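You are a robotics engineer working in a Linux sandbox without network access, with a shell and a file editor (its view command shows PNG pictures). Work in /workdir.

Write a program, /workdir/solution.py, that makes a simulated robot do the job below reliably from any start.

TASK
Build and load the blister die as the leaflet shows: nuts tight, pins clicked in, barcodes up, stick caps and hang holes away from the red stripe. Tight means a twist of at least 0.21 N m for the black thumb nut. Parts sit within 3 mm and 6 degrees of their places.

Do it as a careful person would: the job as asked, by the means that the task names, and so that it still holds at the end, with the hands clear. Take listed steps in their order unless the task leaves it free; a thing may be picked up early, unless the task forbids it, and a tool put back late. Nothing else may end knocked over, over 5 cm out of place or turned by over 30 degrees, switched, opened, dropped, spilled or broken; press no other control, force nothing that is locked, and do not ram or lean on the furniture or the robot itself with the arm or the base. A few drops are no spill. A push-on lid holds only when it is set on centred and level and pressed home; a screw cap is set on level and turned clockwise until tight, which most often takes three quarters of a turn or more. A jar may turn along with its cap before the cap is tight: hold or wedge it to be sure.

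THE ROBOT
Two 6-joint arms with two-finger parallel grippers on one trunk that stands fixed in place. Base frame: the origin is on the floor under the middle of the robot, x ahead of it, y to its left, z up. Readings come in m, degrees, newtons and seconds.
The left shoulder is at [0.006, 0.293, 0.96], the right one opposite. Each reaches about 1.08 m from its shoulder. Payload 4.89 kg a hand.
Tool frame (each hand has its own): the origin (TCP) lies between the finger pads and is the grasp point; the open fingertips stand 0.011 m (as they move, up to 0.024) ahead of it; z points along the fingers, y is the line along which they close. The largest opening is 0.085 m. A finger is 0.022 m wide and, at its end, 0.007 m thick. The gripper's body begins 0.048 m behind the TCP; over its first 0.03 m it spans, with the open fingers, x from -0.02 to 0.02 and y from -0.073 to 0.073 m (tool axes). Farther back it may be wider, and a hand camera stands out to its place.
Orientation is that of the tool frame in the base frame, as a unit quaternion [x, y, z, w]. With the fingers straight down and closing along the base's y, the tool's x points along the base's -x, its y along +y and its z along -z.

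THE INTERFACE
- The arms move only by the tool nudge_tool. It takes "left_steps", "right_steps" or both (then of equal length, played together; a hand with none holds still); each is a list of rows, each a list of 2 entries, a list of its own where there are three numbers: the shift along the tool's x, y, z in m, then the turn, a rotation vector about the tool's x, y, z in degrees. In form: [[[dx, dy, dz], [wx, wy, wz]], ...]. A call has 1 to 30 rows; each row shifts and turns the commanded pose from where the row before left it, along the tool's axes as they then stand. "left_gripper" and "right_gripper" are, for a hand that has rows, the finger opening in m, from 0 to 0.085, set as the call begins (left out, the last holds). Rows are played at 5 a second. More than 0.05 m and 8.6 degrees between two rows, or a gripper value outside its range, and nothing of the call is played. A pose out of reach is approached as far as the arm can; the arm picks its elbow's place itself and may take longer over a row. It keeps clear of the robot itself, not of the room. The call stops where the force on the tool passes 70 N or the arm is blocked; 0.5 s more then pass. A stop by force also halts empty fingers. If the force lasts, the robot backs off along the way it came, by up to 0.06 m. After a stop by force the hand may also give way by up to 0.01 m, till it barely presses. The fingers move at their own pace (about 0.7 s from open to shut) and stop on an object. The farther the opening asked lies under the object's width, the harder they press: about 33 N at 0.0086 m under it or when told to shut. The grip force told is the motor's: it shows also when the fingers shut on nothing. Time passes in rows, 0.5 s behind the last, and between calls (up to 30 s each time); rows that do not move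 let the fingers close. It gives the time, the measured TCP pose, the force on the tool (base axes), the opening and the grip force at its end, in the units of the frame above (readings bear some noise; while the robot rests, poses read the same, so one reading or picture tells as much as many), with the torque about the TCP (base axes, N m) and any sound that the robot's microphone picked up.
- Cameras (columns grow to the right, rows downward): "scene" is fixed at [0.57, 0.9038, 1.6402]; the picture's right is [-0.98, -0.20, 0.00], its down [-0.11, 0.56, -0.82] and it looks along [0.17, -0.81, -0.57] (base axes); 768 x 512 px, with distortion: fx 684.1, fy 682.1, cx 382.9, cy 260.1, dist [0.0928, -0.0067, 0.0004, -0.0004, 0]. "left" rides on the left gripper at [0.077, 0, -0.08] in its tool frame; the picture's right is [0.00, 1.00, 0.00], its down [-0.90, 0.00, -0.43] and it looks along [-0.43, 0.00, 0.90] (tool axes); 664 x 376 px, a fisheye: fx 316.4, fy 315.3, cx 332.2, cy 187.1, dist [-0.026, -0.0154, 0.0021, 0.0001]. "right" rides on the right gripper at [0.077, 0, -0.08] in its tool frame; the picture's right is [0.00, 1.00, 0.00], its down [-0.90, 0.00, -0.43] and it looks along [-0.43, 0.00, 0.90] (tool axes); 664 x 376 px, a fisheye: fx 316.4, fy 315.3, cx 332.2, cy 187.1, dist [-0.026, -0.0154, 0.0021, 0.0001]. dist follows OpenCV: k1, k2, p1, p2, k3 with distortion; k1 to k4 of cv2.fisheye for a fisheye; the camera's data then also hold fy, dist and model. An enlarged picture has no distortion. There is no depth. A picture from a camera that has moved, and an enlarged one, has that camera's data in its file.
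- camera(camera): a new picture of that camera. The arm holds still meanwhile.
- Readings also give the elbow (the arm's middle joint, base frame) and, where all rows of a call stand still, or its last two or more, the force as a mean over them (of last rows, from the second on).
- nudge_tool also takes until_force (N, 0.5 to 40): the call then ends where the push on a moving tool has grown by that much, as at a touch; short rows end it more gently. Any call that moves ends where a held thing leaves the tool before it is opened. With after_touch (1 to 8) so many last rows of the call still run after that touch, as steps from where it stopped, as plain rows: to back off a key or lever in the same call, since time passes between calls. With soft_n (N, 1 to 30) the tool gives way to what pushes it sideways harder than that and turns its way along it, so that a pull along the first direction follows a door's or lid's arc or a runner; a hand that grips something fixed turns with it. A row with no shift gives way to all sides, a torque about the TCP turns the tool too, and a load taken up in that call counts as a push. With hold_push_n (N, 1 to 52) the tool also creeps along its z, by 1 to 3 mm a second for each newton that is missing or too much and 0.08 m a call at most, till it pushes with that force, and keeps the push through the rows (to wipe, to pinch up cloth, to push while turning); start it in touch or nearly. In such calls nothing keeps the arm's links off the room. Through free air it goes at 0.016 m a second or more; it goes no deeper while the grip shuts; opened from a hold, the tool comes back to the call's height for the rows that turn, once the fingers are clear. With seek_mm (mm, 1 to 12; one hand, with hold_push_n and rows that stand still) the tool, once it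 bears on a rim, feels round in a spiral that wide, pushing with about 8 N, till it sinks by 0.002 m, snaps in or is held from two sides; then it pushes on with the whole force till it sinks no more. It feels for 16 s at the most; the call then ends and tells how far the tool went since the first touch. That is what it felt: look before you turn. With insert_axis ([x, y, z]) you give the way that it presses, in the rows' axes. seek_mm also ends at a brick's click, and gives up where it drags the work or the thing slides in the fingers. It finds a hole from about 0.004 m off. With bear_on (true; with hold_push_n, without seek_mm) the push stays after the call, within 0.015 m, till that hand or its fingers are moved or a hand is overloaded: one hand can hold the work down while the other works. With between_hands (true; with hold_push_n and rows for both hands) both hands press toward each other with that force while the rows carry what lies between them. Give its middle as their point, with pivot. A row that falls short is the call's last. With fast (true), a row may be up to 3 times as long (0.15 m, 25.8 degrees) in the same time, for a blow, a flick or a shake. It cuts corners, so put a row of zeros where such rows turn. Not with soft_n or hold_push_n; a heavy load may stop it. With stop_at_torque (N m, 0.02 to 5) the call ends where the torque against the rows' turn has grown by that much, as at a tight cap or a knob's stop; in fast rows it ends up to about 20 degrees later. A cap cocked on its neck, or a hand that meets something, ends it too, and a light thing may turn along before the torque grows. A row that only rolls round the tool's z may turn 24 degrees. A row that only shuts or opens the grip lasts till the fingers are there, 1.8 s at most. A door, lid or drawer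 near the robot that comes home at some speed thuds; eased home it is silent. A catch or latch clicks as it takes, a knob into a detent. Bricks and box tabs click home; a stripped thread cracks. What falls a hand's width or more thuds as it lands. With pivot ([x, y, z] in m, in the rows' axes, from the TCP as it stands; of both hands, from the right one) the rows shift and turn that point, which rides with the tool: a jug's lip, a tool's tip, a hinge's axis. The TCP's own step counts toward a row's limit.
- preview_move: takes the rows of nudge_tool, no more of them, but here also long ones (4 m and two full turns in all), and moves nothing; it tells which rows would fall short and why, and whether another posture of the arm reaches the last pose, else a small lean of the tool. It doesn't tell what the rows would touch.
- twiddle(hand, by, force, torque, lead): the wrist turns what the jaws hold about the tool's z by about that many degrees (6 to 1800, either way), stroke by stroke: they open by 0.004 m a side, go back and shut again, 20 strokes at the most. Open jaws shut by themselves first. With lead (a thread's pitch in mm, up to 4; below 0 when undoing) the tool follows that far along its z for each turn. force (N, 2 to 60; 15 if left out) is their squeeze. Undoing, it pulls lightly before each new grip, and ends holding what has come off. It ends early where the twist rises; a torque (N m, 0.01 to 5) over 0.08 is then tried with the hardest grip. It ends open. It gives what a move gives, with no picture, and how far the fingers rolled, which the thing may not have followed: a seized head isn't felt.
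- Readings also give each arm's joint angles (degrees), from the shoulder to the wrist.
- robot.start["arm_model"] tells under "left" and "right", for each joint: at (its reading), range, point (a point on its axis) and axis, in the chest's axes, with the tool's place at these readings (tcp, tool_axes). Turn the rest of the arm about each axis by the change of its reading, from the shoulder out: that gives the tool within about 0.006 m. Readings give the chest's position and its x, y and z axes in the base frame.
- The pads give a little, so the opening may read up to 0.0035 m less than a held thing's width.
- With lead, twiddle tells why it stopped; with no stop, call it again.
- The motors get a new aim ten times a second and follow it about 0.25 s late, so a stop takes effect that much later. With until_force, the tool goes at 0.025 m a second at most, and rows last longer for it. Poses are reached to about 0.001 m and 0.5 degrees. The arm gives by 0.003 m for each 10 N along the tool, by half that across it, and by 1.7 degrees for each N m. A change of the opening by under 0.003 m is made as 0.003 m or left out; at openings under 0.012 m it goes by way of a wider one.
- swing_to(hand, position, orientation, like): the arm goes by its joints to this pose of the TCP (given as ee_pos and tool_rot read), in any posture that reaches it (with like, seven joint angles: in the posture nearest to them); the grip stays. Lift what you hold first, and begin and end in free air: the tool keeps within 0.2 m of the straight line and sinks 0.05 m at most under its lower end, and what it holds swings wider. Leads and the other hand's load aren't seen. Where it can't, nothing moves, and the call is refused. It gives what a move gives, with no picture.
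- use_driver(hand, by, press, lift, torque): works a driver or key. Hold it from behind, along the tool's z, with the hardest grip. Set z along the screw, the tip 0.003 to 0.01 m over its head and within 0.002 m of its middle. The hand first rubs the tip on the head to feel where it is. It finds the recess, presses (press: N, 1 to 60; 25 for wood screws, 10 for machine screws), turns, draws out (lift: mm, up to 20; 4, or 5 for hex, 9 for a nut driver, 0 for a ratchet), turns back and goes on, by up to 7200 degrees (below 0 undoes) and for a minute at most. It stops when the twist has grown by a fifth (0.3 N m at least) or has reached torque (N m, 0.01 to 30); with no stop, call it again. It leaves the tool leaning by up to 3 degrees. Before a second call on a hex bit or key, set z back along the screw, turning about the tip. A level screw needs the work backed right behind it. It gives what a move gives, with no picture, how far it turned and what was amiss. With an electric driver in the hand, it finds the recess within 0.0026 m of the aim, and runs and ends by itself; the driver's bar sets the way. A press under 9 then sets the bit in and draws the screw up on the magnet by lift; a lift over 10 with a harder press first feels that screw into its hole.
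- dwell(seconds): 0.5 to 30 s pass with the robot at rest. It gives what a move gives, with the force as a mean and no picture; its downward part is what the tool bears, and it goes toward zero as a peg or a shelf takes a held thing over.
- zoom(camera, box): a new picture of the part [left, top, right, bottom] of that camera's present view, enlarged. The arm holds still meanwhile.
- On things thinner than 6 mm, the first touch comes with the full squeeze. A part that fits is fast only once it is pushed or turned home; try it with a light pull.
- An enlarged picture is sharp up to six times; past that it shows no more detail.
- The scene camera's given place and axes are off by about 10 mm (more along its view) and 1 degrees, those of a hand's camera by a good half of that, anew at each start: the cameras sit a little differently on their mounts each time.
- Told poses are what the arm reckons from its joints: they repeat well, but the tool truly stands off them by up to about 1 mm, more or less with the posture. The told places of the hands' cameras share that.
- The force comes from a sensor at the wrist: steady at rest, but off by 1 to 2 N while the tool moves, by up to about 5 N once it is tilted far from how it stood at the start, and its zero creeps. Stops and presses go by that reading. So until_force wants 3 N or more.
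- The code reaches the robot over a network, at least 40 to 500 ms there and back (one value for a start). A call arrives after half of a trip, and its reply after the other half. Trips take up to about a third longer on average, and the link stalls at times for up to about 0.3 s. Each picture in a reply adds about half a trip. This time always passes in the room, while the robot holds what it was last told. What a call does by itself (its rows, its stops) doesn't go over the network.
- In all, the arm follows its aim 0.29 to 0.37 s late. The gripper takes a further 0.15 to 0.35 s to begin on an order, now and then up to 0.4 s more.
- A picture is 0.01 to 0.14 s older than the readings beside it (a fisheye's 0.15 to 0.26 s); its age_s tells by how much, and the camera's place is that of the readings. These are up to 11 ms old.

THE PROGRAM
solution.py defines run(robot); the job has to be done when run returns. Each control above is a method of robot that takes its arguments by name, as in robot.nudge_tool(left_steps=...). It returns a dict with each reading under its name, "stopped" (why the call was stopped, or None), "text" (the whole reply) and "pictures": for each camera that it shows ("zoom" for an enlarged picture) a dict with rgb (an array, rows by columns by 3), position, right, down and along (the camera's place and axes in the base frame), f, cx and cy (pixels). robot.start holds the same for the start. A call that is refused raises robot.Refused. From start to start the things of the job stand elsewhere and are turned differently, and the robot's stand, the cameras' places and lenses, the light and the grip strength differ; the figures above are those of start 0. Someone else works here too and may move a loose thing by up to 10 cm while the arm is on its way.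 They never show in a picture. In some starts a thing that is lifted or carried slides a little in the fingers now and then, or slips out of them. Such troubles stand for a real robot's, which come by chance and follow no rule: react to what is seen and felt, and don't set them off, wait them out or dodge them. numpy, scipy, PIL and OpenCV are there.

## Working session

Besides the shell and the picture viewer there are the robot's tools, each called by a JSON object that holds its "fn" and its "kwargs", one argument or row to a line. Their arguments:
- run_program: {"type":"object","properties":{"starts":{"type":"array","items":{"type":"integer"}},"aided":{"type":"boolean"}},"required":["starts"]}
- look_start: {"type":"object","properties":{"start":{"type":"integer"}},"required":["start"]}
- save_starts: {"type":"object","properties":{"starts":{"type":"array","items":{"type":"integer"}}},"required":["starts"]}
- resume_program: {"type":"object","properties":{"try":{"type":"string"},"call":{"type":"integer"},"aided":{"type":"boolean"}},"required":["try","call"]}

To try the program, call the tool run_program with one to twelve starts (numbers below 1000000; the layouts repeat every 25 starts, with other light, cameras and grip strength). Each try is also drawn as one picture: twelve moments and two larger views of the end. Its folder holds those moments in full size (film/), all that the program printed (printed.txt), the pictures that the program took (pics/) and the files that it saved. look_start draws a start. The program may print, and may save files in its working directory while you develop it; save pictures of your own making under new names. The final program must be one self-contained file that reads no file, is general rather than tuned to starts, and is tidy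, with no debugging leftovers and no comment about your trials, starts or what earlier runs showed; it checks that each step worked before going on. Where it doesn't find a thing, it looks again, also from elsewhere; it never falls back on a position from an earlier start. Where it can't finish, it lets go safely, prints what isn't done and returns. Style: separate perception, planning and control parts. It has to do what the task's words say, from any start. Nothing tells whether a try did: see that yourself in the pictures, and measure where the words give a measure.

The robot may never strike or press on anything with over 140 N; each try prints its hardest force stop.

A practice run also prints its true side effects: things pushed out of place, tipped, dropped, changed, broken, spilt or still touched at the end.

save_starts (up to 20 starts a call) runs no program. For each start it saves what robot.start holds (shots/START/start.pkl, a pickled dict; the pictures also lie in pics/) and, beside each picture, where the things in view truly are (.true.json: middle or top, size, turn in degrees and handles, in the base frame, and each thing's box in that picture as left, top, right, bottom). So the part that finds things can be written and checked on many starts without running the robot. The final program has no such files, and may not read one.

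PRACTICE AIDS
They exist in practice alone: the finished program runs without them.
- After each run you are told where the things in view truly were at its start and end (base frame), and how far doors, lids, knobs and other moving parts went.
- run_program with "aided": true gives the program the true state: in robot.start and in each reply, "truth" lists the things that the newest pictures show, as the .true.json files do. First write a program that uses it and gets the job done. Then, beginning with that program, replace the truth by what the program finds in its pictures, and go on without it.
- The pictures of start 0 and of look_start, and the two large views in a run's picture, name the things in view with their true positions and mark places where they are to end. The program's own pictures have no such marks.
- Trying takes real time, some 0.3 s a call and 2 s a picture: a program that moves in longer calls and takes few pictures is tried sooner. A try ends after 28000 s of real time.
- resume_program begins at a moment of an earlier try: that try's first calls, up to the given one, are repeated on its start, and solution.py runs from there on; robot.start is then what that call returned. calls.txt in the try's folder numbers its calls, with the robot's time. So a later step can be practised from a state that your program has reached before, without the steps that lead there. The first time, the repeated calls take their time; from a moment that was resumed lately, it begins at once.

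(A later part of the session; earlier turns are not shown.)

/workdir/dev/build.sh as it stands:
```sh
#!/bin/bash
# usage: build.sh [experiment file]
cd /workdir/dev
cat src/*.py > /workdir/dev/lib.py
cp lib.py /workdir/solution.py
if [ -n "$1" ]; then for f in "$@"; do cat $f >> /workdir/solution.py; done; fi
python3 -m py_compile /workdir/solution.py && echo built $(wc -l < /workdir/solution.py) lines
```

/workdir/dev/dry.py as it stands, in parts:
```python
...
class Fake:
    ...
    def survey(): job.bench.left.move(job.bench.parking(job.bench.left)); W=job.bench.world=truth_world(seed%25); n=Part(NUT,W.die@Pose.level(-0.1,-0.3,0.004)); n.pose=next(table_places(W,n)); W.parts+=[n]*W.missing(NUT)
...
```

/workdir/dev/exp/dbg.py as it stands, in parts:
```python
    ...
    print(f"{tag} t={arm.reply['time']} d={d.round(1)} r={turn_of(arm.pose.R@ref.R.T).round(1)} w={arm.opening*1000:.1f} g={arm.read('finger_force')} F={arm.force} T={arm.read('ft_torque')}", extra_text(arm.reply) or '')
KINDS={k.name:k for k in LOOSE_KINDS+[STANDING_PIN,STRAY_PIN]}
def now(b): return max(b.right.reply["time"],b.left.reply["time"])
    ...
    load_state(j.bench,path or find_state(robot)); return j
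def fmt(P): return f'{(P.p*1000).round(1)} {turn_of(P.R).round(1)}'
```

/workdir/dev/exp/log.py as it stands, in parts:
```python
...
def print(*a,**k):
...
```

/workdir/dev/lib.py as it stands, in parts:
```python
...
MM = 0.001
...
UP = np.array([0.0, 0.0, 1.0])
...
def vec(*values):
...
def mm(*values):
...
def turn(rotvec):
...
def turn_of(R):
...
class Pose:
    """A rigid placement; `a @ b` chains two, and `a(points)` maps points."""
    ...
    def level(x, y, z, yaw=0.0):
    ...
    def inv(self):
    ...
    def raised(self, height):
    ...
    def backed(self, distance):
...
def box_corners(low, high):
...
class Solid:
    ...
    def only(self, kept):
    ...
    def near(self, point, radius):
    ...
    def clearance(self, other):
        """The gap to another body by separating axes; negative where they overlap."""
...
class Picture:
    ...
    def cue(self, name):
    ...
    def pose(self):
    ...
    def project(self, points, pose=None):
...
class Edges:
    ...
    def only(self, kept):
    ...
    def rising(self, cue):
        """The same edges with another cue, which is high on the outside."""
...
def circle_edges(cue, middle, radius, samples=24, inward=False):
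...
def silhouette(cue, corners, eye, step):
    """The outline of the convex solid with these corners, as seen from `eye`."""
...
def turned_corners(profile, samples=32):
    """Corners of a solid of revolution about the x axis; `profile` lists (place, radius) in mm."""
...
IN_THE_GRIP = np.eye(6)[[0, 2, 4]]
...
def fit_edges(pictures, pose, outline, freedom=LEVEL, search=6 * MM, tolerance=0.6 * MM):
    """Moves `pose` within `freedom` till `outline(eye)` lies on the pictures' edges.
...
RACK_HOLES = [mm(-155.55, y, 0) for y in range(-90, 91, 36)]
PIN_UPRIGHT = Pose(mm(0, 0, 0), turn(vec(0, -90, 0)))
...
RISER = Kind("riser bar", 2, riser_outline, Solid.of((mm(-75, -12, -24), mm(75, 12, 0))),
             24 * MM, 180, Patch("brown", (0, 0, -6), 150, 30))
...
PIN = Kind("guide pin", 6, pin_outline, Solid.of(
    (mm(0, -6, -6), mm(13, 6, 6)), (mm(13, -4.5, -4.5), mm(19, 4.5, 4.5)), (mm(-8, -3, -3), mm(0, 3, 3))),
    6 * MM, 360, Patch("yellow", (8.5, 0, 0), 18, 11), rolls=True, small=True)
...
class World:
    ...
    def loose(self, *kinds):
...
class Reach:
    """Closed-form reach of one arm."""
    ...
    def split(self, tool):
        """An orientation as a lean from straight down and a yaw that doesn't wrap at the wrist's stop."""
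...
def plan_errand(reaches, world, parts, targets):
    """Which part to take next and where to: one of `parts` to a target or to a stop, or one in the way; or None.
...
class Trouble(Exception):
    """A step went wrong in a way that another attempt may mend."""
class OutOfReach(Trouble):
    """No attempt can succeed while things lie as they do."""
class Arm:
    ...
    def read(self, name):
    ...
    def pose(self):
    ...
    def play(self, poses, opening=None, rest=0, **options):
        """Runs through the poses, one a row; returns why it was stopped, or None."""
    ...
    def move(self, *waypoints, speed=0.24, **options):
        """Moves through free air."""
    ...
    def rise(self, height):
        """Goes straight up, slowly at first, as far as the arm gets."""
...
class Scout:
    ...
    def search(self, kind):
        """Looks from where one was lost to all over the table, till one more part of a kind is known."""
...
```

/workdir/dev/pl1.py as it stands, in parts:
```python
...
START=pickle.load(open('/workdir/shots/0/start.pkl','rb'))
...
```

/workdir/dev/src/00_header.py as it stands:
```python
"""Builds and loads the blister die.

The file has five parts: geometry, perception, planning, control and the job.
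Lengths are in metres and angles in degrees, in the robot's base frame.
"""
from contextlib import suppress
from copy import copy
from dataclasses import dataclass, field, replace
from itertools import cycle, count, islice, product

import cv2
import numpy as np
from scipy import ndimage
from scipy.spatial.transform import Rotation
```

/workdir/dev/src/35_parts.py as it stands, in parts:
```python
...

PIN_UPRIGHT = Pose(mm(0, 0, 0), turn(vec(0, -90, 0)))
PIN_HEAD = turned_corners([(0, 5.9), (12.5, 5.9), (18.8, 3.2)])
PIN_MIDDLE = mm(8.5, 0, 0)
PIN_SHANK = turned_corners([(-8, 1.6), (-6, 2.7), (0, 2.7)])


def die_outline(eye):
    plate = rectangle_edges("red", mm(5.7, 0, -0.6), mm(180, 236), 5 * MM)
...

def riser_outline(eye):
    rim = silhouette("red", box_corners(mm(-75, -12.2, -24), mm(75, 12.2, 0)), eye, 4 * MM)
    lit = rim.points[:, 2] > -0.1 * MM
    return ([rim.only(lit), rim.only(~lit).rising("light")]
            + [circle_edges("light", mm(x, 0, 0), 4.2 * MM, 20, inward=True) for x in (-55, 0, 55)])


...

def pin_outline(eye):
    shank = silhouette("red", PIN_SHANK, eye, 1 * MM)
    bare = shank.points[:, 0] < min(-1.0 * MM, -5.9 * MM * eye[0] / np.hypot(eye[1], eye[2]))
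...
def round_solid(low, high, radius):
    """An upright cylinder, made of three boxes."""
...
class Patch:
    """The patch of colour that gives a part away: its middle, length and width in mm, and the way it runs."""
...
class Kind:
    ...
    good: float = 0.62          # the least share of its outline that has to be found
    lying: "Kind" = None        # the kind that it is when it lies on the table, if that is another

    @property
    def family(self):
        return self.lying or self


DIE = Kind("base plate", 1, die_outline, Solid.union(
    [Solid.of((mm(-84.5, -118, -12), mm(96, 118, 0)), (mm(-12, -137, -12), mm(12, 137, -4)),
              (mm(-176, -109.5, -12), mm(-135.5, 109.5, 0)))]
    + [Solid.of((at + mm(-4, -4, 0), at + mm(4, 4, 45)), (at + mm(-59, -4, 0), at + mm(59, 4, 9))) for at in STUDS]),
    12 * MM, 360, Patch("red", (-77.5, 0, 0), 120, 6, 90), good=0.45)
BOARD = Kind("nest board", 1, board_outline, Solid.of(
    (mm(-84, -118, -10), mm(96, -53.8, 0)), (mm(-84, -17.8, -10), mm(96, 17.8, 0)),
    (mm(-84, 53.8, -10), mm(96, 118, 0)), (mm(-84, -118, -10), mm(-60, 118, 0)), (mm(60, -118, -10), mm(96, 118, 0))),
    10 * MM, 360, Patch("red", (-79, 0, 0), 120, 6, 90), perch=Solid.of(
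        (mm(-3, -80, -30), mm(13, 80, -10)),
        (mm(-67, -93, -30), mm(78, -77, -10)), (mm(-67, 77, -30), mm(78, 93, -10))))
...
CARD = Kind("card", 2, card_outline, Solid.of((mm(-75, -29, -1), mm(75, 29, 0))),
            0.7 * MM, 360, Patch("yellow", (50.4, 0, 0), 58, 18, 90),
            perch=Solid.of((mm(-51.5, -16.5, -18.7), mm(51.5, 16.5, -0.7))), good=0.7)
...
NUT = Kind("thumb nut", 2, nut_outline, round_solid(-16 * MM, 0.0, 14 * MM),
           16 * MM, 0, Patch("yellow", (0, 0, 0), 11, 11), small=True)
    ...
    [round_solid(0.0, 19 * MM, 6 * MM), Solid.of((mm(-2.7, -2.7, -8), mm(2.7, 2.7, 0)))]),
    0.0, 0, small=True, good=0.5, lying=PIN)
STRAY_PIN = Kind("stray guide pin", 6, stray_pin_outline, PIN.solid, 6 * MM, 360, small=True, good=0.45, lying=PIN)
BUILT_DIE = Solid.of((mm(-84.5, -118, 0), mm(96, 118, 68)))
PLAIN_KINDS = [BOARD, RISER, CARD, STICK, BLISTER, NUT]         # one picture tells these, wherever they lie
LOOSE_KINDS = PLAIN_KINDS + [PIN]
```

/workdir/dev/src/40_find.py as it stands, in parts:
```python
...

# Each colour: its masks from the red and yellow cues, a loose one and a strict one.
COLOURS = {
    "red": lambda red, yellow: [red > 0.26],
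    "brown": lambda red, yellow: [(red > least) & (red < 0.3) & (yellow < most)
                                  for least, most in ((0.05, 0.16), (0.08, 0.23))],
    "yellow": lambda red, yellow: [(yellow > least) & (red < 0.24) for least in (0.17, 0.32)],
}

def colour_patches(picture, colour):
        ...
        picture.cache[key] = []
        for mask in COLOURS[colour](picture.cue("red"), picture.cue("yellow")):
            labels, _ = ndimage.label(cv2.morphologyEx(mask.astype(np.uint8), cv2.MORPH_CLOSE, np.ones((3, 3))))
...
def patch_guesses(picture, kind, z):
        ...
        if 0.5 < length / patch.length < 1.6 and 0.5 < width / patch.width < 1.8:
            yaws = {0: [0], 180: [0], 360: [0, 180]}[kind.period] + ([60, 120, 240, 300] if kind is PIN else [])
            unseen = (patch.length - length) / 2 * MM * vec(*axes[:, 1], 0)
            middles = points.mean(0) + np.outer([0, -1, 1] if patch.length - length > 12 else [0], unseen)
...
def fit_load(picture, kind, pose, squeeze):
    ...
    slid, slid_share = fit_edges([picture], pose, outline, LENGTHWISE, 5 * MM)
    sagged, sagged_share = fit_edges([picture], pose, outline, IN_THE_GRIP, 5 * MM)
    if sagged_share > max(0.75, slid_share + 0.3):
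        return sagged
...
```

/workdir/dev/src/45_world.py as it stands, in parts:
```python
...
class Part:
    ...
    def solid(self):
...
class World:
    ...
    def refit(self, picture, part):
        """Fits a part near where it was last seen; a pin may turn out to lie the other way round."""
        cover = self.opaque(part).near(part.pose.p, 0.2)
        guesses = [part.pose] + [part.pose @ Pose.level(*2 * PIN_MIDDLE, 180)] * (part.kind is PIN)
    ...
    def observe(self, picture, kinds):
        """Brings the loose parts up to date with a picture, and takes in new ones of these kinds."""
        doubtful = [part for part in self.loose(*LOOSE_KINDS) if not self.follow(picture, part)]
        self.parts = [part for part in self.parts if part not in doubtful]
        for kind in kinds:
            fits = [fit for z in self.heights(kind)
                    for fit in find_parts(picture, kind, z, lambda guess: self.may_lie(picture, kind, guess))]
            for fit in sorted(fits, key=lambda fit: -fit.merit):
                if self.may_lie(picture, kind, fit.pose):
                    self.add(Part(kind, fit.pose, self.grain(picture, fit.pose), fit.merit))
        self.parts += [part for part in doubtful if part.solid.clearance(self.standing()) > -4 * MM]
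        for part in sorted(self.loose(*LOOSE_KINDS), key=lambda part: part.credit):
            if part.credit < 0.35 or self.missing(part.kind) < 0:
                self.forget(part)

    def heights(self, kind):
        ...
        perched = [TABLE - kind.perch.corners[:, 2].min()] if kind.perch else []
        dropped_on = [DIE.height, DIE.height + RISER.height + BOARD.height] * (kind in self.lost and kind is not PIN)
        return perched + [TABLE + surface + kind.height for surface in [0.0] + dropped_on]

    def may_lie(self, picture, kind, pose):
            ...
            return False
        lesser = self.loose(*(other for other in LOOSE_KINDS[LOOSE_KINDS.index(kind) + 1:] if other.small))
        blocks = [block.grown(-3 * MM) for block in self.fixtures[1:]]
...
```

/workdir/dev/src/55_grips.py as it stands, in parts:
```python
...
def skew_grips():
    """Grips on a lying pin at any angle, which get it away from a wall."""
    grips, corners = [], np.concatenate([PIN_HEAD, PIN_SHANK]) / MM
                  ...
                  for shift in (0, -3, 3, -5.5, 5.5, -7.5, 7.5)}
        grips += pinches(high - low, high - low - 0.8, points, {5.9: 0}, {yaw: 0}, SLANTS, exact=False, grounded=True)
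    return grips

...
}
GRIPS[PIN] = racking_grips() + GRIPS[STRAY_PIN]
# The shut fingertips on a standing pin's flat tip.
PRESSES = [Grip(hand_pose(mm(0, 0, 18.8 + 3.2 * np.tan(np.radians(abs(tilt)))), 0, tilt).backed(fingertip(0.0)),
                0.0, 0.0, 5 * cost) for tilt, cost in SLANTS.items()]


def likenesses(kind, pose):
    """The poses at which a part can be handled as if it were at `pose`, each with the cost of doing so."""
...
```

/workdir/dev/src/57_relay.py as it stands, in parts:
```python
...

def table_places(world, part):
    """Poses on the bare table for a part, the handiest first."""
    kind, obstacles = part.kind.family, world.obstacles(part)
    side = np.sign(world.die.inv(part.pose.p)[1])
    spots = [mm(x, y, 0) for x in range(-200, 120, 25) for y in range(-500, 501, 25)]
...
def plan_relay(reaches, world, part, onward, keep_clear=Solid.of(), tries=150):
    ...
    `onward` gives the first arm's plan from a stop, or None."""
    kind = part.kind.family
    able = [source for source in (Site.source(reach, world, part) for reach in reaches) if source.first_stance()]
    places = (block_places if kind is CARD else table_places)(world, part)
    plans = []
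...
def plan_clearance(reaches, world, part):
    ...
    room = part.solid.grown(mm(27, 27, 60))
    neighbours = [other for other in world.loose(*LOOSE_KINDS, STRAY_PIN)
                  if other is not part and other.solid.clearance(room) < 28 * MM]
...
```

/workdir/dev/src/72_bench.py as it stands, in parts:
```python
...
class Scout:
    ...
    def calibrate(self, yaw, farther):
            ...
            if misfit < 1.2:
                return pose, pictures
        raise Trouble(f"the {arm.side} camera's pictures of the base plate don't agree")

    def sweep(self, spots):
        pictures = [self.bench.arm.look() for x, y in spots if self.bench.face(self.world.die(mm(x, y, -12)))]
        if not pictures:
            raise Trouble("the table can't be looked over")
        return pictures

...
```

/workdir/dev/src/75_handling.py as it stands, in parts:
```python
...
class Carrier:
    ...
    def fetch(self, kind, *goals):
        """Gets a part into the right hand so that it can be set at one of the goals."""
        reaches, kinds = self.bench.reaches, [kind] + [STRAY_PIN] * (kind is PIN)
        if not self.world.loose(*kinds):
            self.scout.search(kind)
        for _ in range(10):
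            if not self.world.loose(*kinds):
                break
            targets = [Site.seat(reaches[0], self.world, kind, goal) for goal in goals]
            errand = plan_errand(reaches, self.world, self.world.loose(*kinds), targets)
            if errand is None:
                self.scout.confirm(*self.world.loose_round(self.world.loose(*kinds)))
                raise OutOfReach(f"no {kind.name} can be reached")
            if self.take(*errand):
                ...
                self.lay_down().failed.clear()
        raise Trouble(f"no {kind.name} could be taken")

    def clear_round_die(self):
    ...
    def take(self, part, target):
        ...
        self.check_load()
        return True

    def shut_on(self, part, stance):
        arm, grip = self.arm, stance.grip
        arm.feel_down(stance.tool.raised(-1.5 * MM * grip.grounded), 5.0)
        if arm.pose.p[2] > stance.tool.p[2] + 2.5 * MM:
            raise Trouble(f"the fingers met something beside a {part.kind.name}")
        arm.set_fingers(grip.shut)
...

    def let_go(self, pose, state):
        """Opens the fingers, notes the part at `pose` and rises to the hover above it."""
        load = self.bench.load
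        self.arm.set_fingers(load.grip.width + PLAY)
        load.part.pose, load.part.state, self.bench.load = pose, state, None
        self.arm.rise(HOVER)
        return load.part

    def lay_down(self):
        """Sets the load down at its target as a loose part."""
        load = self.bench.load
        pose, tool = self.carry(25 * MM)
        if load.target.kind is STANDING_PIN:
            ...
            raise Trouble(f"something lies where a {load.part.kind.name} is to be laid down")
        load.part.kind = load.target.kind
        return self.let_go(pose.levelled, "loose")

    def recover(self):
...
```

```bash
cd /workdir/dev; cat dry.py | head -120; python3 - <<'E'
from st import *
import json
W,lens=load_world(f'/workdir/runs/025_start64/survey.st')
t=json.load(open(glob.glob('/workdir/shots/14/**/*scene*.true.json',recursive=True)[0]))
for x in (t if isinstance(t,list) else t.get('things',t)):
    if 'pin' in x['name'] or 'riser' in x['name']: print({k:v for k,v in x.items() if k in('name','center','centre','pos','position','turn_deg','yaw')} or x); 
print(x.keys())
E
```

```text
"""Kinematic dry run of the whole job on truth layouts, with perception stubbed out."""
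from pl1 import *
import copy,random,traceback
class Fake:
    class Refused(Exception): pass
    def __init__(s):
        s.start=START; s.t=0; s.width=None; s.twist=0; s.calls=0; s.snap=False
        s.P={k:Pose(np.array(START[k+'_ee_pos']),Rotation.from_quat(START[k+'_tool_rot']).as_matrix()) for k in ('left','right')}; s.o={k:0.085 for k in s.P}; s.g={k:0 for k in s.P}
    def nudge_tool(s,**k):
        side='left' if 'left_steps' in k else 'right'; rows=k[side+'_steps']; assert 1<=len(rows)<=30
        for d,w in rows:
            assert np.linalg.norm(d)<=0.05 and (np.linalg.norm(w)<=8.6 or np.linalg.norm(w[:2])<1e-3 and abs(w[2])<=24),(d,w)
            s.P[side]=s.P[side]@Pose(np.array(d),turn(np.array(w)))
            if s.job.world and s.job.bench.arm.side==side:
                b=s.job.bench; gap=Solid.of(*hand_boxes(s.o[side])).at(s.P[side]).clearance(Solid.union([b.world.table,b.world.obstacles(*[p for p in b.world.parts if p.solid.distance(s.P[side].p)<0.03])]))
                if gap<-0.002: s.hits.append((round(s.t),round(gap*1000)))
        if side+'_gripper' in k:
            o=k[side+'_gripper']
            if s.width and o<s.width: s.o[side],s.g[side]=s.width,30
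            else: s.o[side],s.g[side]=o,0
        s.t+=0.2*len(rows)+0.9; s.calls+=1
        if s.g[side] and s.job.bench.load and random.random()<s.slip: s.g[side]=0; s.o[side]=0.001; s.width=None; s.drop(s.job.bench.load.part)
        r=dict(START,time=s.t,stopped=None,text='heard: snap' if s.o[side]==0 else '')
        for q in s.P:
            r[q+'_ee_pos']=s.P[q].p; r[q+'_tool_rot']=Rotation.from_matrix(s.P[q].R).as_quat(); r[q+'_grip_width']=s.o[q]; r[q+'_finger_force']=s.g[q]; r[q+'_ft_torque']=[0,0,0.5*(s.g[q]>0)]
        return r
    def drop(s,part):
        L=s.job.bench.load; kind=part.kind
        if kind.family is PIN and random.random()<0.7:
            p=(s.job.arm.pose@L.held).p if s.job.bench.arm is s.job.arm else L.origin.p; a=heading(random.uniform(0,360))
            q=s.job.world.pin_at(vec(*p[:2],s.job.world.standing().top(vec(*p[:2],0.8))+0.006),a); s.hidden.append(q); print('   drop at',(s.job.world.die.inv(q.pose.p)*1000).round(),q.kind.name)
        else: s.hidden.append(Part(kind,L.origin.levelled))
    def preview_move(s,**k): return dict(text='every row is in reach')
def dry(seed,slip=0.0):
    random.seed(seed); r=Fake(); r.slip=slip; r.hidden=[]; r.hits=[]; job=r.job=Job(r)
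    def survey(): job.bench.left.move(job.bench.parking(job.bench.left)); W=job.bench.world=truth_world(seed%25); n=Part(NUT,W.die@Pose.level(-0.1,-0.3,0.004)); n.pose=next(table_places(W,n)); W.parts+=[n]*W.missing(NUT)
    job.scout.survey=survey
    Arm.look=lambda a,points=None: type('P',(),dict(tool=a.pose,pose=a.pose@a.lens.mount,f=1000))()
    def refit(W,p,part): return Fit(part.pose,float(part in W.parts),1.0)
    World.refit=refit; lib.fit_load=lambda p,k,pose,sq: pose
    def observe(W,p,k): W.parts+=r.hidden; r.hidden.clear()
    World.observe=observe; World.unexplained_brass=lambda W,p: []
    def shut(c,part,stance,f=_shut): r.width=stance.grip.width; f(c,part,stance)
    def regrip(j,*a,f=_regrip): r.width=0.0275; return f(j,*a)
    def let_go(c,*a,f=_let): r.width=None; return f(c,*a)
    def tighten(j,*a,f=_tight): f(j,*a); r.width=None
    Carrier.shut_on,Job.regrip,Carrier.let_go,Job.tighten=shut,regrip,let_go,tighten
    def lay(c,f=_lay):
        L=c.bench.load
        if L.part.kind.family is not PIN: r.moved.append((L.part.kind.name[-5:],*(c.world.die.inv(L.origin.p)*1000).round()[:2].astype(int).tolist(),*(c.world.die.inv(L.target.pose.p)*1000).round()[:2].astype(int).tolist()))
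        return f(c)
    Carrier.lay_down=lay; r.moved=[]
    t0=time.time(); undone=job.work(); job.persist(job.bench.park)
    print(seed,'undone',undone[:1],f'sim {r.t:.0f}s calls {r.calls} cpu {time.time()-t0:.0f}s hits',r.hits[:6],[m for m in r.moved if m[0]!='board'],flush=True)
_lay=Carrier.lay_down
_shut,_regrip,_let,_tight=Carrier.shut_on,Job.regrip,Carrier.let_go,Job.tighten
if __name__=='__main__':
    for s in map(int,sys.argv[2:]): dry(s,float(sys.argv[1]))
{'name': 'riser bar', 'centre': [0.668, 0.11, 0.752], 'yaw': 169.0}
{'name': 'riser bar', 'centre': [0.715, -0.057, 0.752], 'yaw': 7.0}
{'name': 'guide pin', 'centre': [0.646, -0.026, 0.746], 'yaw': -43.0}
{'name': 'guide pin', 'centre': [0.648, -0.396, 0.746], 'yaw': 55.0}
{'name': 'guide pin', 'centre': [0.885, -0.38, 0.746], 'yaw': -127.0}
{'name': 'guide pin', 'centre': [0.599, -0.352, 0.746], 'yaw': 1.0}
{'name': 'guide pin', 'centre': [0.903, -0.073, 0.746], 'yaw': 80.0}
{'name': 'guide pin', 'centre': [0.769, -0.125, 0.746], 'yaw': 91.0}
dict_keys(['name', 'centre', 'size', 'yaw', 'tilt', 'foot_top_z', 'box'])
```

```bash
cd /workdir/dev; python3 - <<'E'
p='src/55_grips.py'; s=open(p).read()
s=s.replace('''        grips += pinches(high - low, high - low - 0.8, points, {5.9: 0}, {yaw: 0}, SLANTS, exact=False, grounded=True)
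''','''        for depth, cost in ((5.9, 0), (2.6, 1.5)):
            grips += pinches(high - low, high - low - 0.8, points, {depth: cost}, {yaw: 0}, SLANTS,
                             exact=False, grounded=not cost)
''')
open(p,'w').write(s)
E
./build.sh; cat pl1.py | head -50; cat > t15.py <<'E'
from st import *
from pl1 import START
import time
R=[Reach(START,'right'),Reach(START,'left')]
W,lens=load_world('/workdir/runs/025_start64/t0384.st')
pin=W.loose(PIN)[0]; ris=min(W.loose(RISER),key=lambda p:p.pose.gap(pin.pose)[0])
for wo in ((),(ris,)):
    t=time.time(); s=Site.source(R[0],W,pin,*wo).first_stance()
    print(s and (s.grip.width,s.grip.cost,s.cost,s.grip.grounded,fmt(pin.pose.inv@s.tool) if 0 else s.tool.lean),time.time()-t,len(GRIPS[PIN]))
t=time.time()
tg=[Site.seat(R[0],W,PIN,Pose(W.die(RACK_HOLES[0])+UP*3.5*MM,PIN_UPRIGHT.R))]
e=plan_errand(R,W,[pin],tg); print(e and (e[0].kind.name,W.die.inv(e[1].pose.p)),time.time()-t)
E
python3 t15.py
```

```text
built 2239 lines
from ev1 import *
import time,sys
START=pickle.load(open('/workdir/shots/0/start.pkl','rb'))
class A:
    def __init__(s,side): s.reach=Reach(START,side); s.side=side
R,L=A('right'),A('left')
DIES={s:(x,y) for (x,y),ss in {(.855,-.2):(0,1,3,9,16,17,19,21,22,23),(.805,-.25):(2,4,5,7,11,12,14,20),(.805,-.2):(6,8,13,15,24),(.805,-.3):(10,),(.905,-.2):(18,)}.items() for s in ss}
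def truth_world(s):
    W=World(Pose.level(*DIES[s],0.752))
    for k,P in truth_of(s):
        if k is BOARD: P=P@Pose.level(-0.006,0,0)
        if k.perch: P=P.at_height(W.heights(k)[0])
        W.parts.append(Part(k,P))
        if k.perch: W.fixtures.append(k.perch.at(P))
    wall = Solid.of((mm(0,-220,0), mm(200,220,300)))
    far=max([W.die.inv(q.solid.corners)[:,0].max() for q in W.parts if abs(W.die.inv(q.pose.p)[1])<0.2]+[0.16])+0.01
    W.backdrop=wall.at(W.die@Pose(vec(far,0,-0.012),turn(vec(0,18,0))))
    return W
SEATS=[(PIN,None) for h in RACK_HOLES]+[(RISER,Pose.level(*(h+mm(0,0,24)))) for h in STUDS]+[(BOARD,Pose.level(0,0,0.034))]+[(NUT,Pose.level(*(h+mm(0,0,58)))) for h in STUDS]\
  +[(STANDING_PIN,Pose.level(*(h+mm(0,0,34)))) for h in PIN_HOLES]+[(BLISTER,Pose.level(*(h+mm(0,0,42)))) for h in NESTS]+[(STICK,Pose.level(*(h+mm(0,0,41)))) for h in NESTS]+[(CARD,Pose.level(*(h+mm(0,0,41.8)))) for h in NESTS]
def simulate(W):
    out=[]; holes=list(RACK_HOLES)
    for kind,seat in SEATS:
        goals=[W.die@seat] if seat else [W.die@Pose(h+mm(0,0,3.5),PIN_UPRIGHT.R) for h in holes]
        n=kind.name.split()[-1][:3]
        for tries in range(5):
            parts=W.loose(kind)
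            if not parts: break
            tg=[Site.seat(R.reach,W,kind,g) for g in goals]; t=time.time()
            e=plan_errand([R.reach,L.reach],W,parts,tg); dt=time.time()-t
            if e is None:
                p=parts[0]; out.append(f'{n}[FAIL {(W.die.inv(p.pose.p)*1000).round()[:2]} {p.pose.yaw:.0f} {dt:.0f}s]'); k=0; break
            p,tgt=e; tr=plan_transfer(Site.source(tgt.reach,W,p),tgt)
            if tr.pick.exit.any(): out.append(f'{n}exit{(tr.pick.exit*1000).round()}')
            if tgt in tg:
                k=tg.index(tgt)
                if tr.cost>4.5: out.append(f'{n}{tr.cost:.1f}')
                break
            out.append(f'{n}[{p.kind.name[:5] if p.kind is not kind else ""}{"r" if tgt.reach is R.reach else "l"}{tr.cost:.1f} {dt:.0f}s]'); p.pose=tgt.pose
        if not parts: continue
        p.pose=goals[k]; p.state='home'
        if kind is PIN: holes.pop(k); p.kind=STANDING_PIN; p.pose=Pose(goals[k].p-mm(0,0,3.5),np.eye(3)); p.state='loose'
        if kind is STANDING_PIN:
            st=Site.source(R.reach,W,p,grips=PRESSES).first_stance()
            if not st or st.tool.lean>1: out.append(f'press{st.tool.lean:.0f}' if st else 'pressFAIL')
        if kind is NUT:
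            p.pose=p.pose.raised(-0.008); tool=p.pose@pinch(mm(0,0,-8),4.5*MM,28*MM,0,0); m=R.reach.margin(tool.raised(HOVER))
            if m<0.01: out.append(f'nutreach{m*1000:.0f}')
        if kind in(BLISTER,STICK,CARD): p.pose=p.pose.raised({BLISTER:-0.007,STICK:-0.024,CARD:-0.006}[kind])
    return out
None 1.5505692958831787 3588
(np.float64(0.02719724800747437), np.float64(7.75), np.float64(1.9922909206644237), False, 40.000000000000064) 1.367917776107788 3588
('riser bar', array([-0.15 ,  0.2  ,  0.012])) 4.217505931854248
```

```bash
cd /workdir/dev; python3 - <<'E'
p='src/55_grips.py'; s=open(p).read()
s=s.replace('''        for depth, cost in ((5.9, 0), (2.6, 1.5)):
            grips += pinches(high - low, high - low - 0.8, points, {depth: cost}, {yaw: 0}, SLANTS,
                             exact=False, grounded=not cost)
''','''        for width, depth, cost in ((high - low, 5.9, 0), (high - low - 2.5, 2.6, 2)):
            grips += pinches(width, width - 0.8, points, {depth: cost}, {yaw: 0}, SLANTS, exact=False, grounded=not cost)
''').replace('''"""Grips on a lying pin at any angle, which get it away from a wall."""''','''"""Grips on a lying pin at any angle, which get it away from a wall; also shallow ones with little play."""''')
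open(p,'w').write(s)
E
./build.sh; python3 t15.py; python3 - <<'E'
from st import *
import re
seen={}
for f in sorted(glob.glob('/workdir/runs/02[025]_*/survey.st')+glob.glob('/workdir/runs/01[5-9]_*/survey.st')):
    s=int(re.search(r'start(\d+)',f).group(1)); seen.setdefault(s%25,[]).append(f.split('/')[-2])
print({k:len(v) for k,v in sorted(seen.items())}, [k for k in range(25) if k not in seen])
E
python3 - <<'E'
import sys; sys.path.insert(0,'/workdir/dev')
from st import *
ims=[]
for f in ['025_start85/139_r_p.pk','025_start85/104_r_p.pk','025_start85/177_r_p.pk']:
    p=load('/workdir/runs/'+f); c=p.project(Pose(*p.extra['pose']).p)
    im=cv2.getRectSubPix(p.rgb,(260,260),(float(c[0]),float(c[1]))); im=(255*(im/255.)**0.55).astype('uint8')
    ims.append(cv2.resize(im,(664,664),interpolation=cv2.INTER_CUBIC))
sheet('a.png',ims,3,0.8)
E
```

```text
built 2238 lines
(np.float64(0.024300000000000002), np.float64(5.75), np.float64(2.2066578794532203), False, 10.000000000000233) 0.5271687507629395 3588
(np.float64(0.024300000000000002), np.float64(5.75), np.float64(2.2066578794532203), False, 10.000000000000233) 0.5198945999145508 3588
('guide pin', array([-0.15 ,  0.2  , -0.006])) 2.6532421112060547
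{0: 3, 1: 1, 2: 2, 3: 1, 4: 2, 5: 1, 6: 1, 7: 1, 8: 1, 9: 2, 10: 2, 11: 1, 12: 1, 13: 1, 14: 2, 15: 1, 16: 1, 17: 1, 18: 1, 19: 1, 20: 1, 21: 1, 22: 1, 23: 1, 24: 1} []
```

View /workdir/out/a.png

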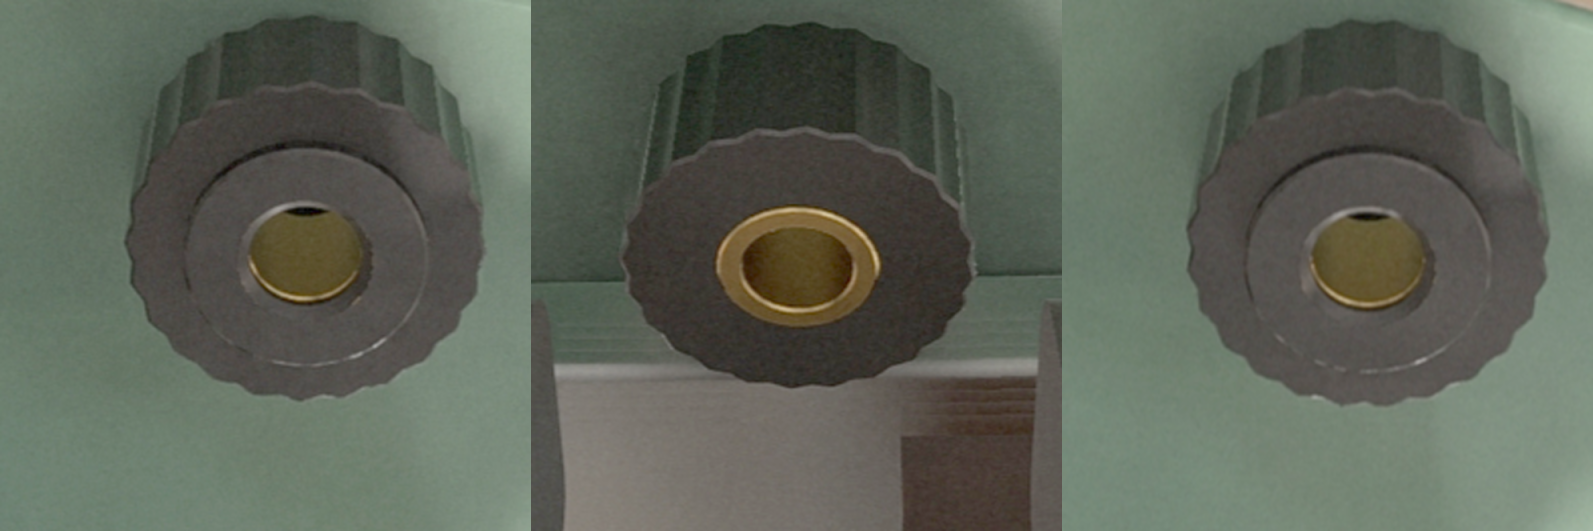

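```bash
cd /workdir/dev; python3 - <<'E'
def edit(p,*pairs):
    s=open(p).read()
    for a,b in pairs:
        assert s.count(a)==1,(p,a,s.count(a))
        s=s.replace(a,b)
    open(p,'w').write(s)
edit('src/35_parts.py',
('''def riser_outline(eye):
    rim = silhouette("red", box_corners(mm(-75, -12.2, -24), mm(75, 12.2, 0)), eye, 4 * MM)
    lit = rim.points[:, 2] > -0.1 * MM
    return ([rim.only(lit), rim.only(~lit).rising("light")]
            + [circle_edges("light", mm(x, 0, 0), 4.2 * MM, 20, inward=True) for x in (-55, 0, 55)])
''','''def bar_outline(eye):
    rim = silhouette("red", box_corners(mm(-75, -12.2, -24), mm(75, 12.2, 0)), eye, 4 * MM)
    lit = rim.points[:, 2] > -0.1 * MM
    return [rim.only(lit), rim.only(~lit).rising("light")]


def riser_outline(eye):
    return bar_outline(eye) + [circle_edges("light", mm(x, 0, 0), 4.2 * MM, 20, inward=True) for x in (-55, 0, 55)]
'''),
('''def pin_outline(eye):
    shank''','''def upturned_nut_outline(eye):
    return [silhouette("light", PIN_UPRIGHT(NUT_HEAD), eye, 2 * MM).rising("light")]


def nut_on_rim_outline(eye):
    return [silhouette("light", NUT_HEAD, eye, 2 * MM).rising("light")]


def pin_outline(eye):
    shank'''),
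('''(0, 2.7)])

''','''(0, 2.7)])
NUT_HEAD = turned_corners([(-7.5, 13.8), (6.5, 13.8)])

'''),
('''    lying: "Kind" = None        # the kind that it is when it lies on the table, if that is another

    @property
    def family(self):
        return self.lying or self
''','''    proper: "Kind" = None       # the kind that it is when it lies as it was laid out, if that is another
    righted: "Kind" = None      # of an upset part: the kind that a quarter turn makes of it,
    release: Pose = None        # and the pose at which it is let go for that, in the frame of what it becomes

    @property
    def family(self):
        return self.proper or self
'''),
('good=0.5, lying=PIN)','good=0.5, proper=PIN)'),
('''STRAY_PIN = Kind("stray guide pin", 6, stray_pin_outline, PIN.solid, 6 * MM, 360, small=True, good=0.45, lying=PIN)
''','''STRAY_PIN = Kind("stray guide pin", 6, stray_pin_outline, PIN.solid, 6 * MM, 360, small=True, good=0.45, proper=PIN)
TIPPED_RISER = replace(RISER, name="tipped riser bar", outline=bar_outline, proper=RISER, righted=RISER,
                       release=Pose(mm(0, 12, -24), turn(vec(50, 0, 0))) @ Pose.level(*mm(0, 12, 24)))
NUT_ON_RIM = Kind("thumb nut on its rim", 2, nut_on_rim_outline,
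                  round_solid(-8 * MM, 8 * MM, 14 * MM).at(PIN_UPRIGHT), 14 * MM, 360,
                  Patch("black", (0, 0, 0), 28, 20, 90), rolls=True, small=True, proper=NUT, righted=NUT,
                  release=PIN_UPRIGHT.inv.raised(-8 * MM))
UPTURNED_NUT = Kind("upturned thumb nut", 2, upturned_nut_outline, round_solid(-8 * MM, 8 * MM, 14 * MM), 8 * MM, 0,
                    Patch("black", (0, 0, 0), 28, 25), small=True, proper=NUT, righted=NUT_ON_RIM,
                    release=PIN_UPRIGHT.inv)
'''),
('''LOOSE_KINDS = PLAIN_KINDS + [PIN]''','''LOOSE_KINDS = PLAIN_KINDS + [PIN]
UPSET_KINDS = [TIPPED_RISER, NUT_ON_RIM, UPTURNED_NUT]          # how a part may lie after a fall'''))
import re,glob
for p in glob.glob('src/*.py')+['pl1.py']:
    s=open(p).read(); open(p,'w').write(s.replace('PIN_UPRIGHT','UPRIGHT'))
edit('src/35_parts.py',('UPRIGHT = Pose(mm(0, 0, 0), turn(vec(0, -90, 0)))\n','UPRIGHT = Pose(mm(0, 0, 0), turn(vec(0, -90, 0)))        # stands the x axis up\n'))
edit('src/40_find.py',
('''# Each colour: its masks from the red and yellow cues, a loose one and a strict one.
COLOURS = {
    "red": lambda red, yellow: [red > 0.26],
    "brown": lambda red, yellow: [(red > least) & (red < 0.3) & (yellow < most)
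                                  for least, most in ((0.05, 0.16), (0.08, 0.23))],
    "yellow": lambda red, yellow: [(yellow > least) & (red < 0.24) for least in (0.17, 0.32)],
}''','''# Each colour: its masks from the red, yellow and light cues, a loose one and a strict one.
COLOURS = {
    "red": lambda red, yellow, light: [red > 0.26],
    "brown": lambda red, yellow, light: [(red > least) & (red < 0.3) & (yellow < most)
                                         for least, most in ((0.05, 0.16), (0.08, 0.23))],
    "yellow": lambda red, yellow, light: [(yellow > least) & (red < 0.24) for least in (0.17, 0.32)],
    "black": lambda red, yellow, light: [(light < np.percentile(light, 70) - darker) & (abs(red) < 0.07)
                                         for darker in (0.2, 0.5, 0.9)],
}'''),
('''COLOURS[colour](picture.cue("red"), picture.cue("yellow")):''','''COLOURS[colour](*map(picture.cue, ("red", "yellow", "light"))):'''),
('''[kind.period] + ([60, 120, 240, 300] if kind is PIN else [])''','''[kind.period]
            yaws += [60, 120, 240, 300] * (kind.small and kind.rolls)'''),
('''    sagged, sagged_share = fit_edges([picture], pose, outline, IN_THE_GRIP, 5 * MM)
''','''    sagged, sagged_share = max((fit_edges([picture], pose.raised(-sag * MM), outline, IN_THE_GRIP, 5 * MM)
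                                for sag in ((0,) if kind.small else (0, 7, 14))), key=lambda fit: fit[1])
'''))
edit('src/45_world.py',
('''        cover = self.opaque(part).near(part.pose.p, 0.2)''','''        cover = (self.standing if part.kind.small else self.opaque)(part).near(part.pose.p, 0.2)'''),
('''        doubtful = [part for part in self.loose(*LOOSE_KINDS) if not self.follow(picture, part)]
        self.parts = [part for part in self.parts if part not in doubtful]
        for kind in kinds:
            fits = [fit for z in self.heights(kind)
                    for fit in find_parts(picture, kind, z, lambda guess: self.may_lie(picture, kind, guess))]
            for fit in sorted(fits, key=lambda fit: -fit.merit):
                if self.may_lie(picture, kind, fit.pose):
                    self.add(Part(kind, fit.pose, self.grain(picture, fit.pose), fit.merit))
        self.parts += [part for part in doubtful if part.solid.clearance(self.standing()) > -4 * MM]
        for part in sorted(self.loose(*LOOSE_KINDS), key=lambda part: part.credit):
            if part.credit < 0.35 or self.missing(part.kind) < 0:
                self.forget(part)
''','''        doubtful = [part for part in self.loose(*LOOSE_KINDS, *UPSET_KINDS) if not self.follow(picture, part)]
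        self.parts = [part for part in self.parts if part not in doubtful]
        for family in kinds:
            upset = [kind for kind in UPSET_KINDS if kind.family is family and family in self.lost]
            found = [part for kind in [family] + upset for part in self.find(picture, kind)]
            for part in sorted(found, key=lambda part: -part.credit):
                if self.may_lie(picture, part.kind, part.pose):
                    self.add(part)
        self.parts += [part for part in doubtful if part.solid.clearance(self.standing()) > -4 * MM]
        for part in sorted(self.loose(*LOOSE_KINDS, *UPSET_KINDS), key=lambda part: part.credit):
            if part.credit < 0.35 or self.missing(part.kind) < 0:
                self.forget(part)

    def find(self, picture, kind):
        """What may be new parts of a kind. An upset kind counts less, as its bare outline also fits the proper one."""
        fits = [fit for z in self.heights(kind)
                for fit in find_parts(picture, kind, z, lambda guess: self.may_lie(picture, kind, guess))]
        weight = 0.78 if kind.righted else 1.0
        return [Part(kind, fit.pose, self.grain(picture, fit.pose), weight * fit.merit) for fit in fits]
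'''),
('''        dropped_on = [DIE.height, DIE.height + RISER.height + BOARD.height] * (kind in self.lost and kind is not PIN)
''','''        dropped = kind.family in self.lost and kind is not PIN
        dropped_on = [DIE.height, DIE.height + RISER.height + BOARD.height] * dropped
'''),
('LOOSE_KINDS[LOOSE_KINDS.index(kind) + 1:]','LOOSE_KINDS[LOOSE_KINDS.index(kind.family) + 1:]'))
edit('src/55_grips.py',
('''GRIPS[PIN] = racking_grips() + GRIPS[STRAY_PIN]
''','''GRIPS[PIN] = racking_grips() + GRIPS[STRAY_PIN]
GRIPS[TIPPED_RISER] = (pinches(24, 12, along(-3, {0: 0, 20: 1.5}), {4: 0}, EITHER_WAY, {0: 0, 10: 0.5, -10: 0.5})
                       + [replace(grip, exact=False) for grip in GRIPS[RISER]])
GRIPS[UPTURNED_NUT] = (pinches(28, 12, {(0, 0, 0): 0}, {4.5: 0}, {0: 0}, {36: 0, 32: 0.3, 39: 0.3})
                       + pinches(28, 12, {(0, 0, 0): 0}, {4.5: 0}, EITHER_WAY, SLANTS, exact=False))
GRIPS[NUT_ON_RIM] = GRIPS[UPTURNED_NUT]
'''),
('''pinches(width, width - 0.8, points, {depth: cost}, {yaw: 0}, SLANTS, exact=False, grounded=not cost)''','''pinches(width, width - 0.8, points, {depth: cost}, {yaw: 0}, SLANTS,
                             exact=False, grounded=not cost)'''))
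edit('src/57_relay.py',
('''def table_places(world, part):
    """Poses on the bare table for a part, the handiest first."""
    kind, obstacles = part.kind.family, world.obstacles(part)
''','''def table_places(world, part, kind):
    """Poses on the bare table for a part that is to lie as this kind, the handiest first."""
    obstacles = world.obstacles(part)
'''),
('''    kind = part.kind.family
    able''','''    kind = part.kind if part.kind.righted else part.kind.family
    able'''),
('(block_places if kind is CARD else table_places)(world, part)','block_places(world, part) if kind is CARD else table_places(world, part, kind)'),
('world.loose(*LOOSE_KINDS, STRAY_PIN)','world.loose(*LOOSE_KINDS, *UPSET_KINDS, STRAY_PIN)'))
edit('src/72_bench.py',
('''            return True
        self.miss(part)
        return False

    def sits''','''            return True
        if part.kind is PIN and fit.share > 0.45 and fit.pose.gap(part.pose)[0] < 1.5 * MM:
            return True
        self.miss(part)
        return False

    def sits'''))
edit('src/75_handling.py',
('''        reaches, kinds = self.bench.reaches, [kind] + [STRAY_PIN] * (kind is PIN)
        if not self.world.loose(*kinds):
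            self.scout.search(kind)
        for _ in range(10):
            if not self.world.loose(*kinds):
                break
''','''        reaches, kinds = self.bench.reaches, [kind] + [STRAY_PIN] * (kind is PIN)
        upset = [other for other in UPSET_KINDS if other.family is kind]
        if not self.world.loose(*kinds, *upset):
            self.scout.search(kind)
        for _ in range(12):
            if self.world.loose(*upset):
                self.turn_over(self.world.loose(*upset)[0])
                continue
            if not self.world.loose(*kinds):
                raise Trouble(f"a {kind.name} has gone missing")
'''),
('''        raise Trouble(f"no {kind.name} could be taken")
''','''        raise OutOfReach(f"no {kind.name} could be taken")

    def turn_over(self, part):
        """Gives an upset part a quarter turn toward the way it should lie."""
        kind = part.kind
        self.fetch(kind, *(pose @ kind.release for pose in islice(table_places(self.world, part, kind.righted), 60)))
        pose = self.touch_down()
        self.bench.load.part.kind = kind.righted
        self.let_go((pose @ kind.release.inv).levelled, "loose", back=10 * MM).failed.clear()
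'''),
('''    def let_go(self, pose, state):
        """Opens the fingers, notes the part at `pose` and rises to the hover above it."""''','''    def let_go(self, pose, state, back=0.0):
        """Opens the fingers, notes the part at `pose`, draws back so far and rises to the hover above it."""'''),
('''pose, state, None
        self.arm.rise(HOVER)''','''pose, state, None
        if back:
            self.arm.move(self.arm.aim.backed(back), speed=0.02)
        self.arm.rise(HOVER)'''),
('''    def lay_down(self):
        """Sets the load down at its target as a loose part."""
        load = self.bench.load
''','''    def touch_down(self):
        """Brings the load to its target and lowers it till it stands there; returns its pose."""
        load = self.bench.load
'''),
('''        load.part.kind = load.target.kind
        return self.let_go(pose.levelled, "loose")
''','''        return pose

    def lay_down(self):
        """Sets the load down at its target as a loose part."""
        pose, load = self.touch_down(), self.bench.load
        load.part.kind = load.target.kind
        return self.let_go(pose.levelled, "loose")
'''))
edit('src/00_header.py',('cycle, count,','count, cycle,'))
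E
sed -i 's/LOOSE_KINDS+\[STANDING_PIN,STRAY_PIN\]/LOOSE_KINDS+UPSET_KINDS+[STANDING_PIN,STRAY_PIN]/' exp/dbg.py st.py; sed -i 's/table_places(W,n)/table_places(W,n,NUT)/' dry.py shuffle.py; grep -n "table_places\|rolls" *.py src/*.py | cut -c1-160; ./build.sh
cat > t16.py <<'E'
from st import *
from pl1 import START
import time,copy
R=[Reach(START,'right'),Reach(START,'left')]
def fmt(P): return f'{(P.p*1000).round(1)} {turn_of(P.R).round(1)}'
for run,st,fam,where,pics in (('025_start62','t0451',RISER,(-142,392),['053','054','055','087','088','089','090','091']),('025_start85','t0781',NUT,(-173,161),['095','096','097','138','139','140','141','142'])):
    for n in pics:
        W,lens=load_world(f'/workdir/runs/{run}/{st}.st')
        for q in W.loose(fam): W.forget(q)
        p=pics_of('/workdir/runs/'+run,lens)[0] if 0 else load(glob.glob(f'/workdir/runs/{run}/{n}*')[0],lens[glob.glob(f'/workdir/runs/{run}/{n}*')[0].split('/')[-1][4]])
        t=time.time(); out=[]
        for k in [fam]+[k for k in UPSET_KINDS if k.family is fam]:
            out+=[f'{k.name[:9]} {(W.die.inv(q.pose.p)*1000).round()} {q.credit:.2f}' for q in W.find(p,k)]
        print(run[-2:],n,out,f'{time.time()-t:.1f}s')
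W,lens=load_world('/workdir/runs/025_start62/t0451.st')
for n in ('063','064','065','075'):
    p=load(glob.glob(f'/workdir/runs/025_start62/{n}*')[0],lens['r']); P=Pose(*p.extra['pose']); print(n,fmt(P.inv@fit_load(p,RISER,P,1.0)))
for run,st,k,at in (('025_start62','t0451',TIPPED_RISER,(-164,408,12,57)),('025_start85','t0781',UPTURNED_NUT,(-213,141,-4,0)),('025_start85','t0781',NUT_ON_RIM,(-213,141,2,40))):
    W,lens=load_world(f'/workdir/runs/{run}/{st}.st')
    for q in W.loose(k.family): W.forget(q)
    part=Part(k,W.die@Pose.level(*mm(*at[:3]),at[3])); W.parts.append(part); t=time.time()
    for n in range(3):
        tg=[Site.seat(R[0],W,k,P@k.release) for P in islice(table_places(W,part,k.righted),60)]
        e=plan_errand(R,W,[part],tg)
        if not e: print(k.name,'none'); break
        tr=plan_transfer(Site.source(e[1].reach,W,part),e[1]); s=e[1].stance(tr.pick.grip)
        print(k.name,e[1] in tg,(W.die.inv(e[1].pose.p)*1000).round(),f'cost {tr.cost:.1f} lean {tr.pick.tool.lean:.0f} {s.tool.lean:.0f} {time.time()-t:.1f}s',fmt(s.pose@k.release.inv))
        if e[1] in tg: break
        part.pose=e[1].pose
E
python3 t16.py
```

```text
dry.py:36:    def survey(): job.bench.left.move(job.bench.parking(job.bench.left)); W=job.bench.world=truth_world(seed%25); n=Part(NUT,W.die@Pose.level(-0.1,-0.
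lib.py:627:    rolls: bool = False
lib.py:656:             12 * MM, 360, Patch("yellow", (-3, 0, 7), 47, 24), rolls=True)
lib.py:661:    6 * MM, 360, Patch("yellow", (8.5, 0, 0), 18, 11), rolls=True, small=True)
lib.py:1307:def table_places(world, part):
lib.py:1343:    places = (block_places if kind is CARD else table_places)(world, part)
src/35_parts.py:119:    rolls: bool = False
src/35_parts.py:150:             12 * MM, 360, Patch("yellow", (-3, 0, 7), 47, 24), rolls=True)
src/35_parts.py:155:    6 * MM, 360, Patch("yellow", (8.5, 0, 0), 18, 11), rolls=True, small=True)
src/35_parts.py:164:                  Patch("black", (0, 0, 0), 28, 20, 90), rolls=True, small=True, proper=NUT, righted=NUT,
src/40_find.py:40:            yaws += [60, 120, 240, 300] * (kind.small and kind.rolls)
src/57_relay.py:6:def table_places(world, part, kind):
src/57_relay.py:42:    places = block_places(world, part) if kind is CARD else table_places(world, part, kind)
src/75_handling.py:47:        self.fetch(kind, *(pose @ kind.release for pose in islice(table_places(self.world, part, kind.righted), 60)))
built 2301 lines
62 053 ['riser bar [-137.  215.   12.] 0.97', 'tipped ri [-137.  215.   12.] 0.74', 'tipped ri [-165.  408.   12.] 0.78'] 0.1s
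62 054 ['riser bar [-137.  215.   12.] 0.72', 'tipped ri [-164.  408.   12.] 0.75'] 0.1s
62 055 ['riser bar [-137.  215.   12.] 0.77'] 0.1s
62 087 ['riser bar [-164.  408.   12.] 0.65', 'tipped ri [-164.  408.   12.] 0.78'] 0.1s
62 088 ['tipped ri [-164.  408.   12.] 0.78', 'tipped ri [-164.  408.   12.] 0.78'] 0.1s
62 089 ['tipped ri [-164.  408.   12.] 0.72'] 0.1s
62 090 ['tipped ri [-164.  408.   12.] 0.53'] 0.1s
62 091 ['tipped ri [-164.  409.   12.] 0.59'] 0.0s
85 095 ['thumb nut [-100.   85.    4.] 1.00', 'thumb nut [-214.  140.    2.] 0.59', 'upturned  [-214.  143.   -4.] 0.78', 'upturned  [-99.  85.  -4.] 0.60'] 0.2s
85 096 ['thumb nut [-100.   85.    4.] 0.95', 'thumb nut [-215.  144.    2.] 0.51', 'thumb nut [-104.   83.    2.] 0.49', 'upturned  [-99.  85.  -4.] 0.51', 'upturned  [-214.  143.   -4.] 0.61'] 0.3s
85 097 ['thumb nut [-214.  144.    2.] 0.57', 'upturned  [-214.  144.   -4.] 0.78'] 0.2s
85 138 ['thumb nut [-212.  139.    2.] 0.54', 'upturned  [-214.  143.   -4.] 0.75'] 0.2s
85 139 ['upturned  [-215.  144.   -4.] 0.75'] 0.2s
85 140 ['thumb nut [-213.  145.    2.] 0.56', 'upturned  [-214.  144.   -4.] 0.78'] 0.2s
85 141 ['thumb nut [-216.  143.    2.] 0.53', 'upturned  [-214.  143.   -4.] 0.71'] 0.2s
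85 142 ['thumb nut [-213.  144.    2.] 0.49', 'upturned  [-214.  144.   -4.] 0.71'] 0.2s
063 [0. 0. 0.] [0. 0. 0.]
064 [0. 0. 0.] [0. 0. 0.]
065 [0. 0. 0.] [0. 0. 0.]
075 [0. 0. 0.] [0. 0. 0.]
tipped riser bar True [-150.  201.   13.] cost 0.4 lean 0 50 0.0s [655.3 -47.9 764. ] [  -0.     0.  -179.9]
upturned thumb nut none
thumb nut on its rim none
```

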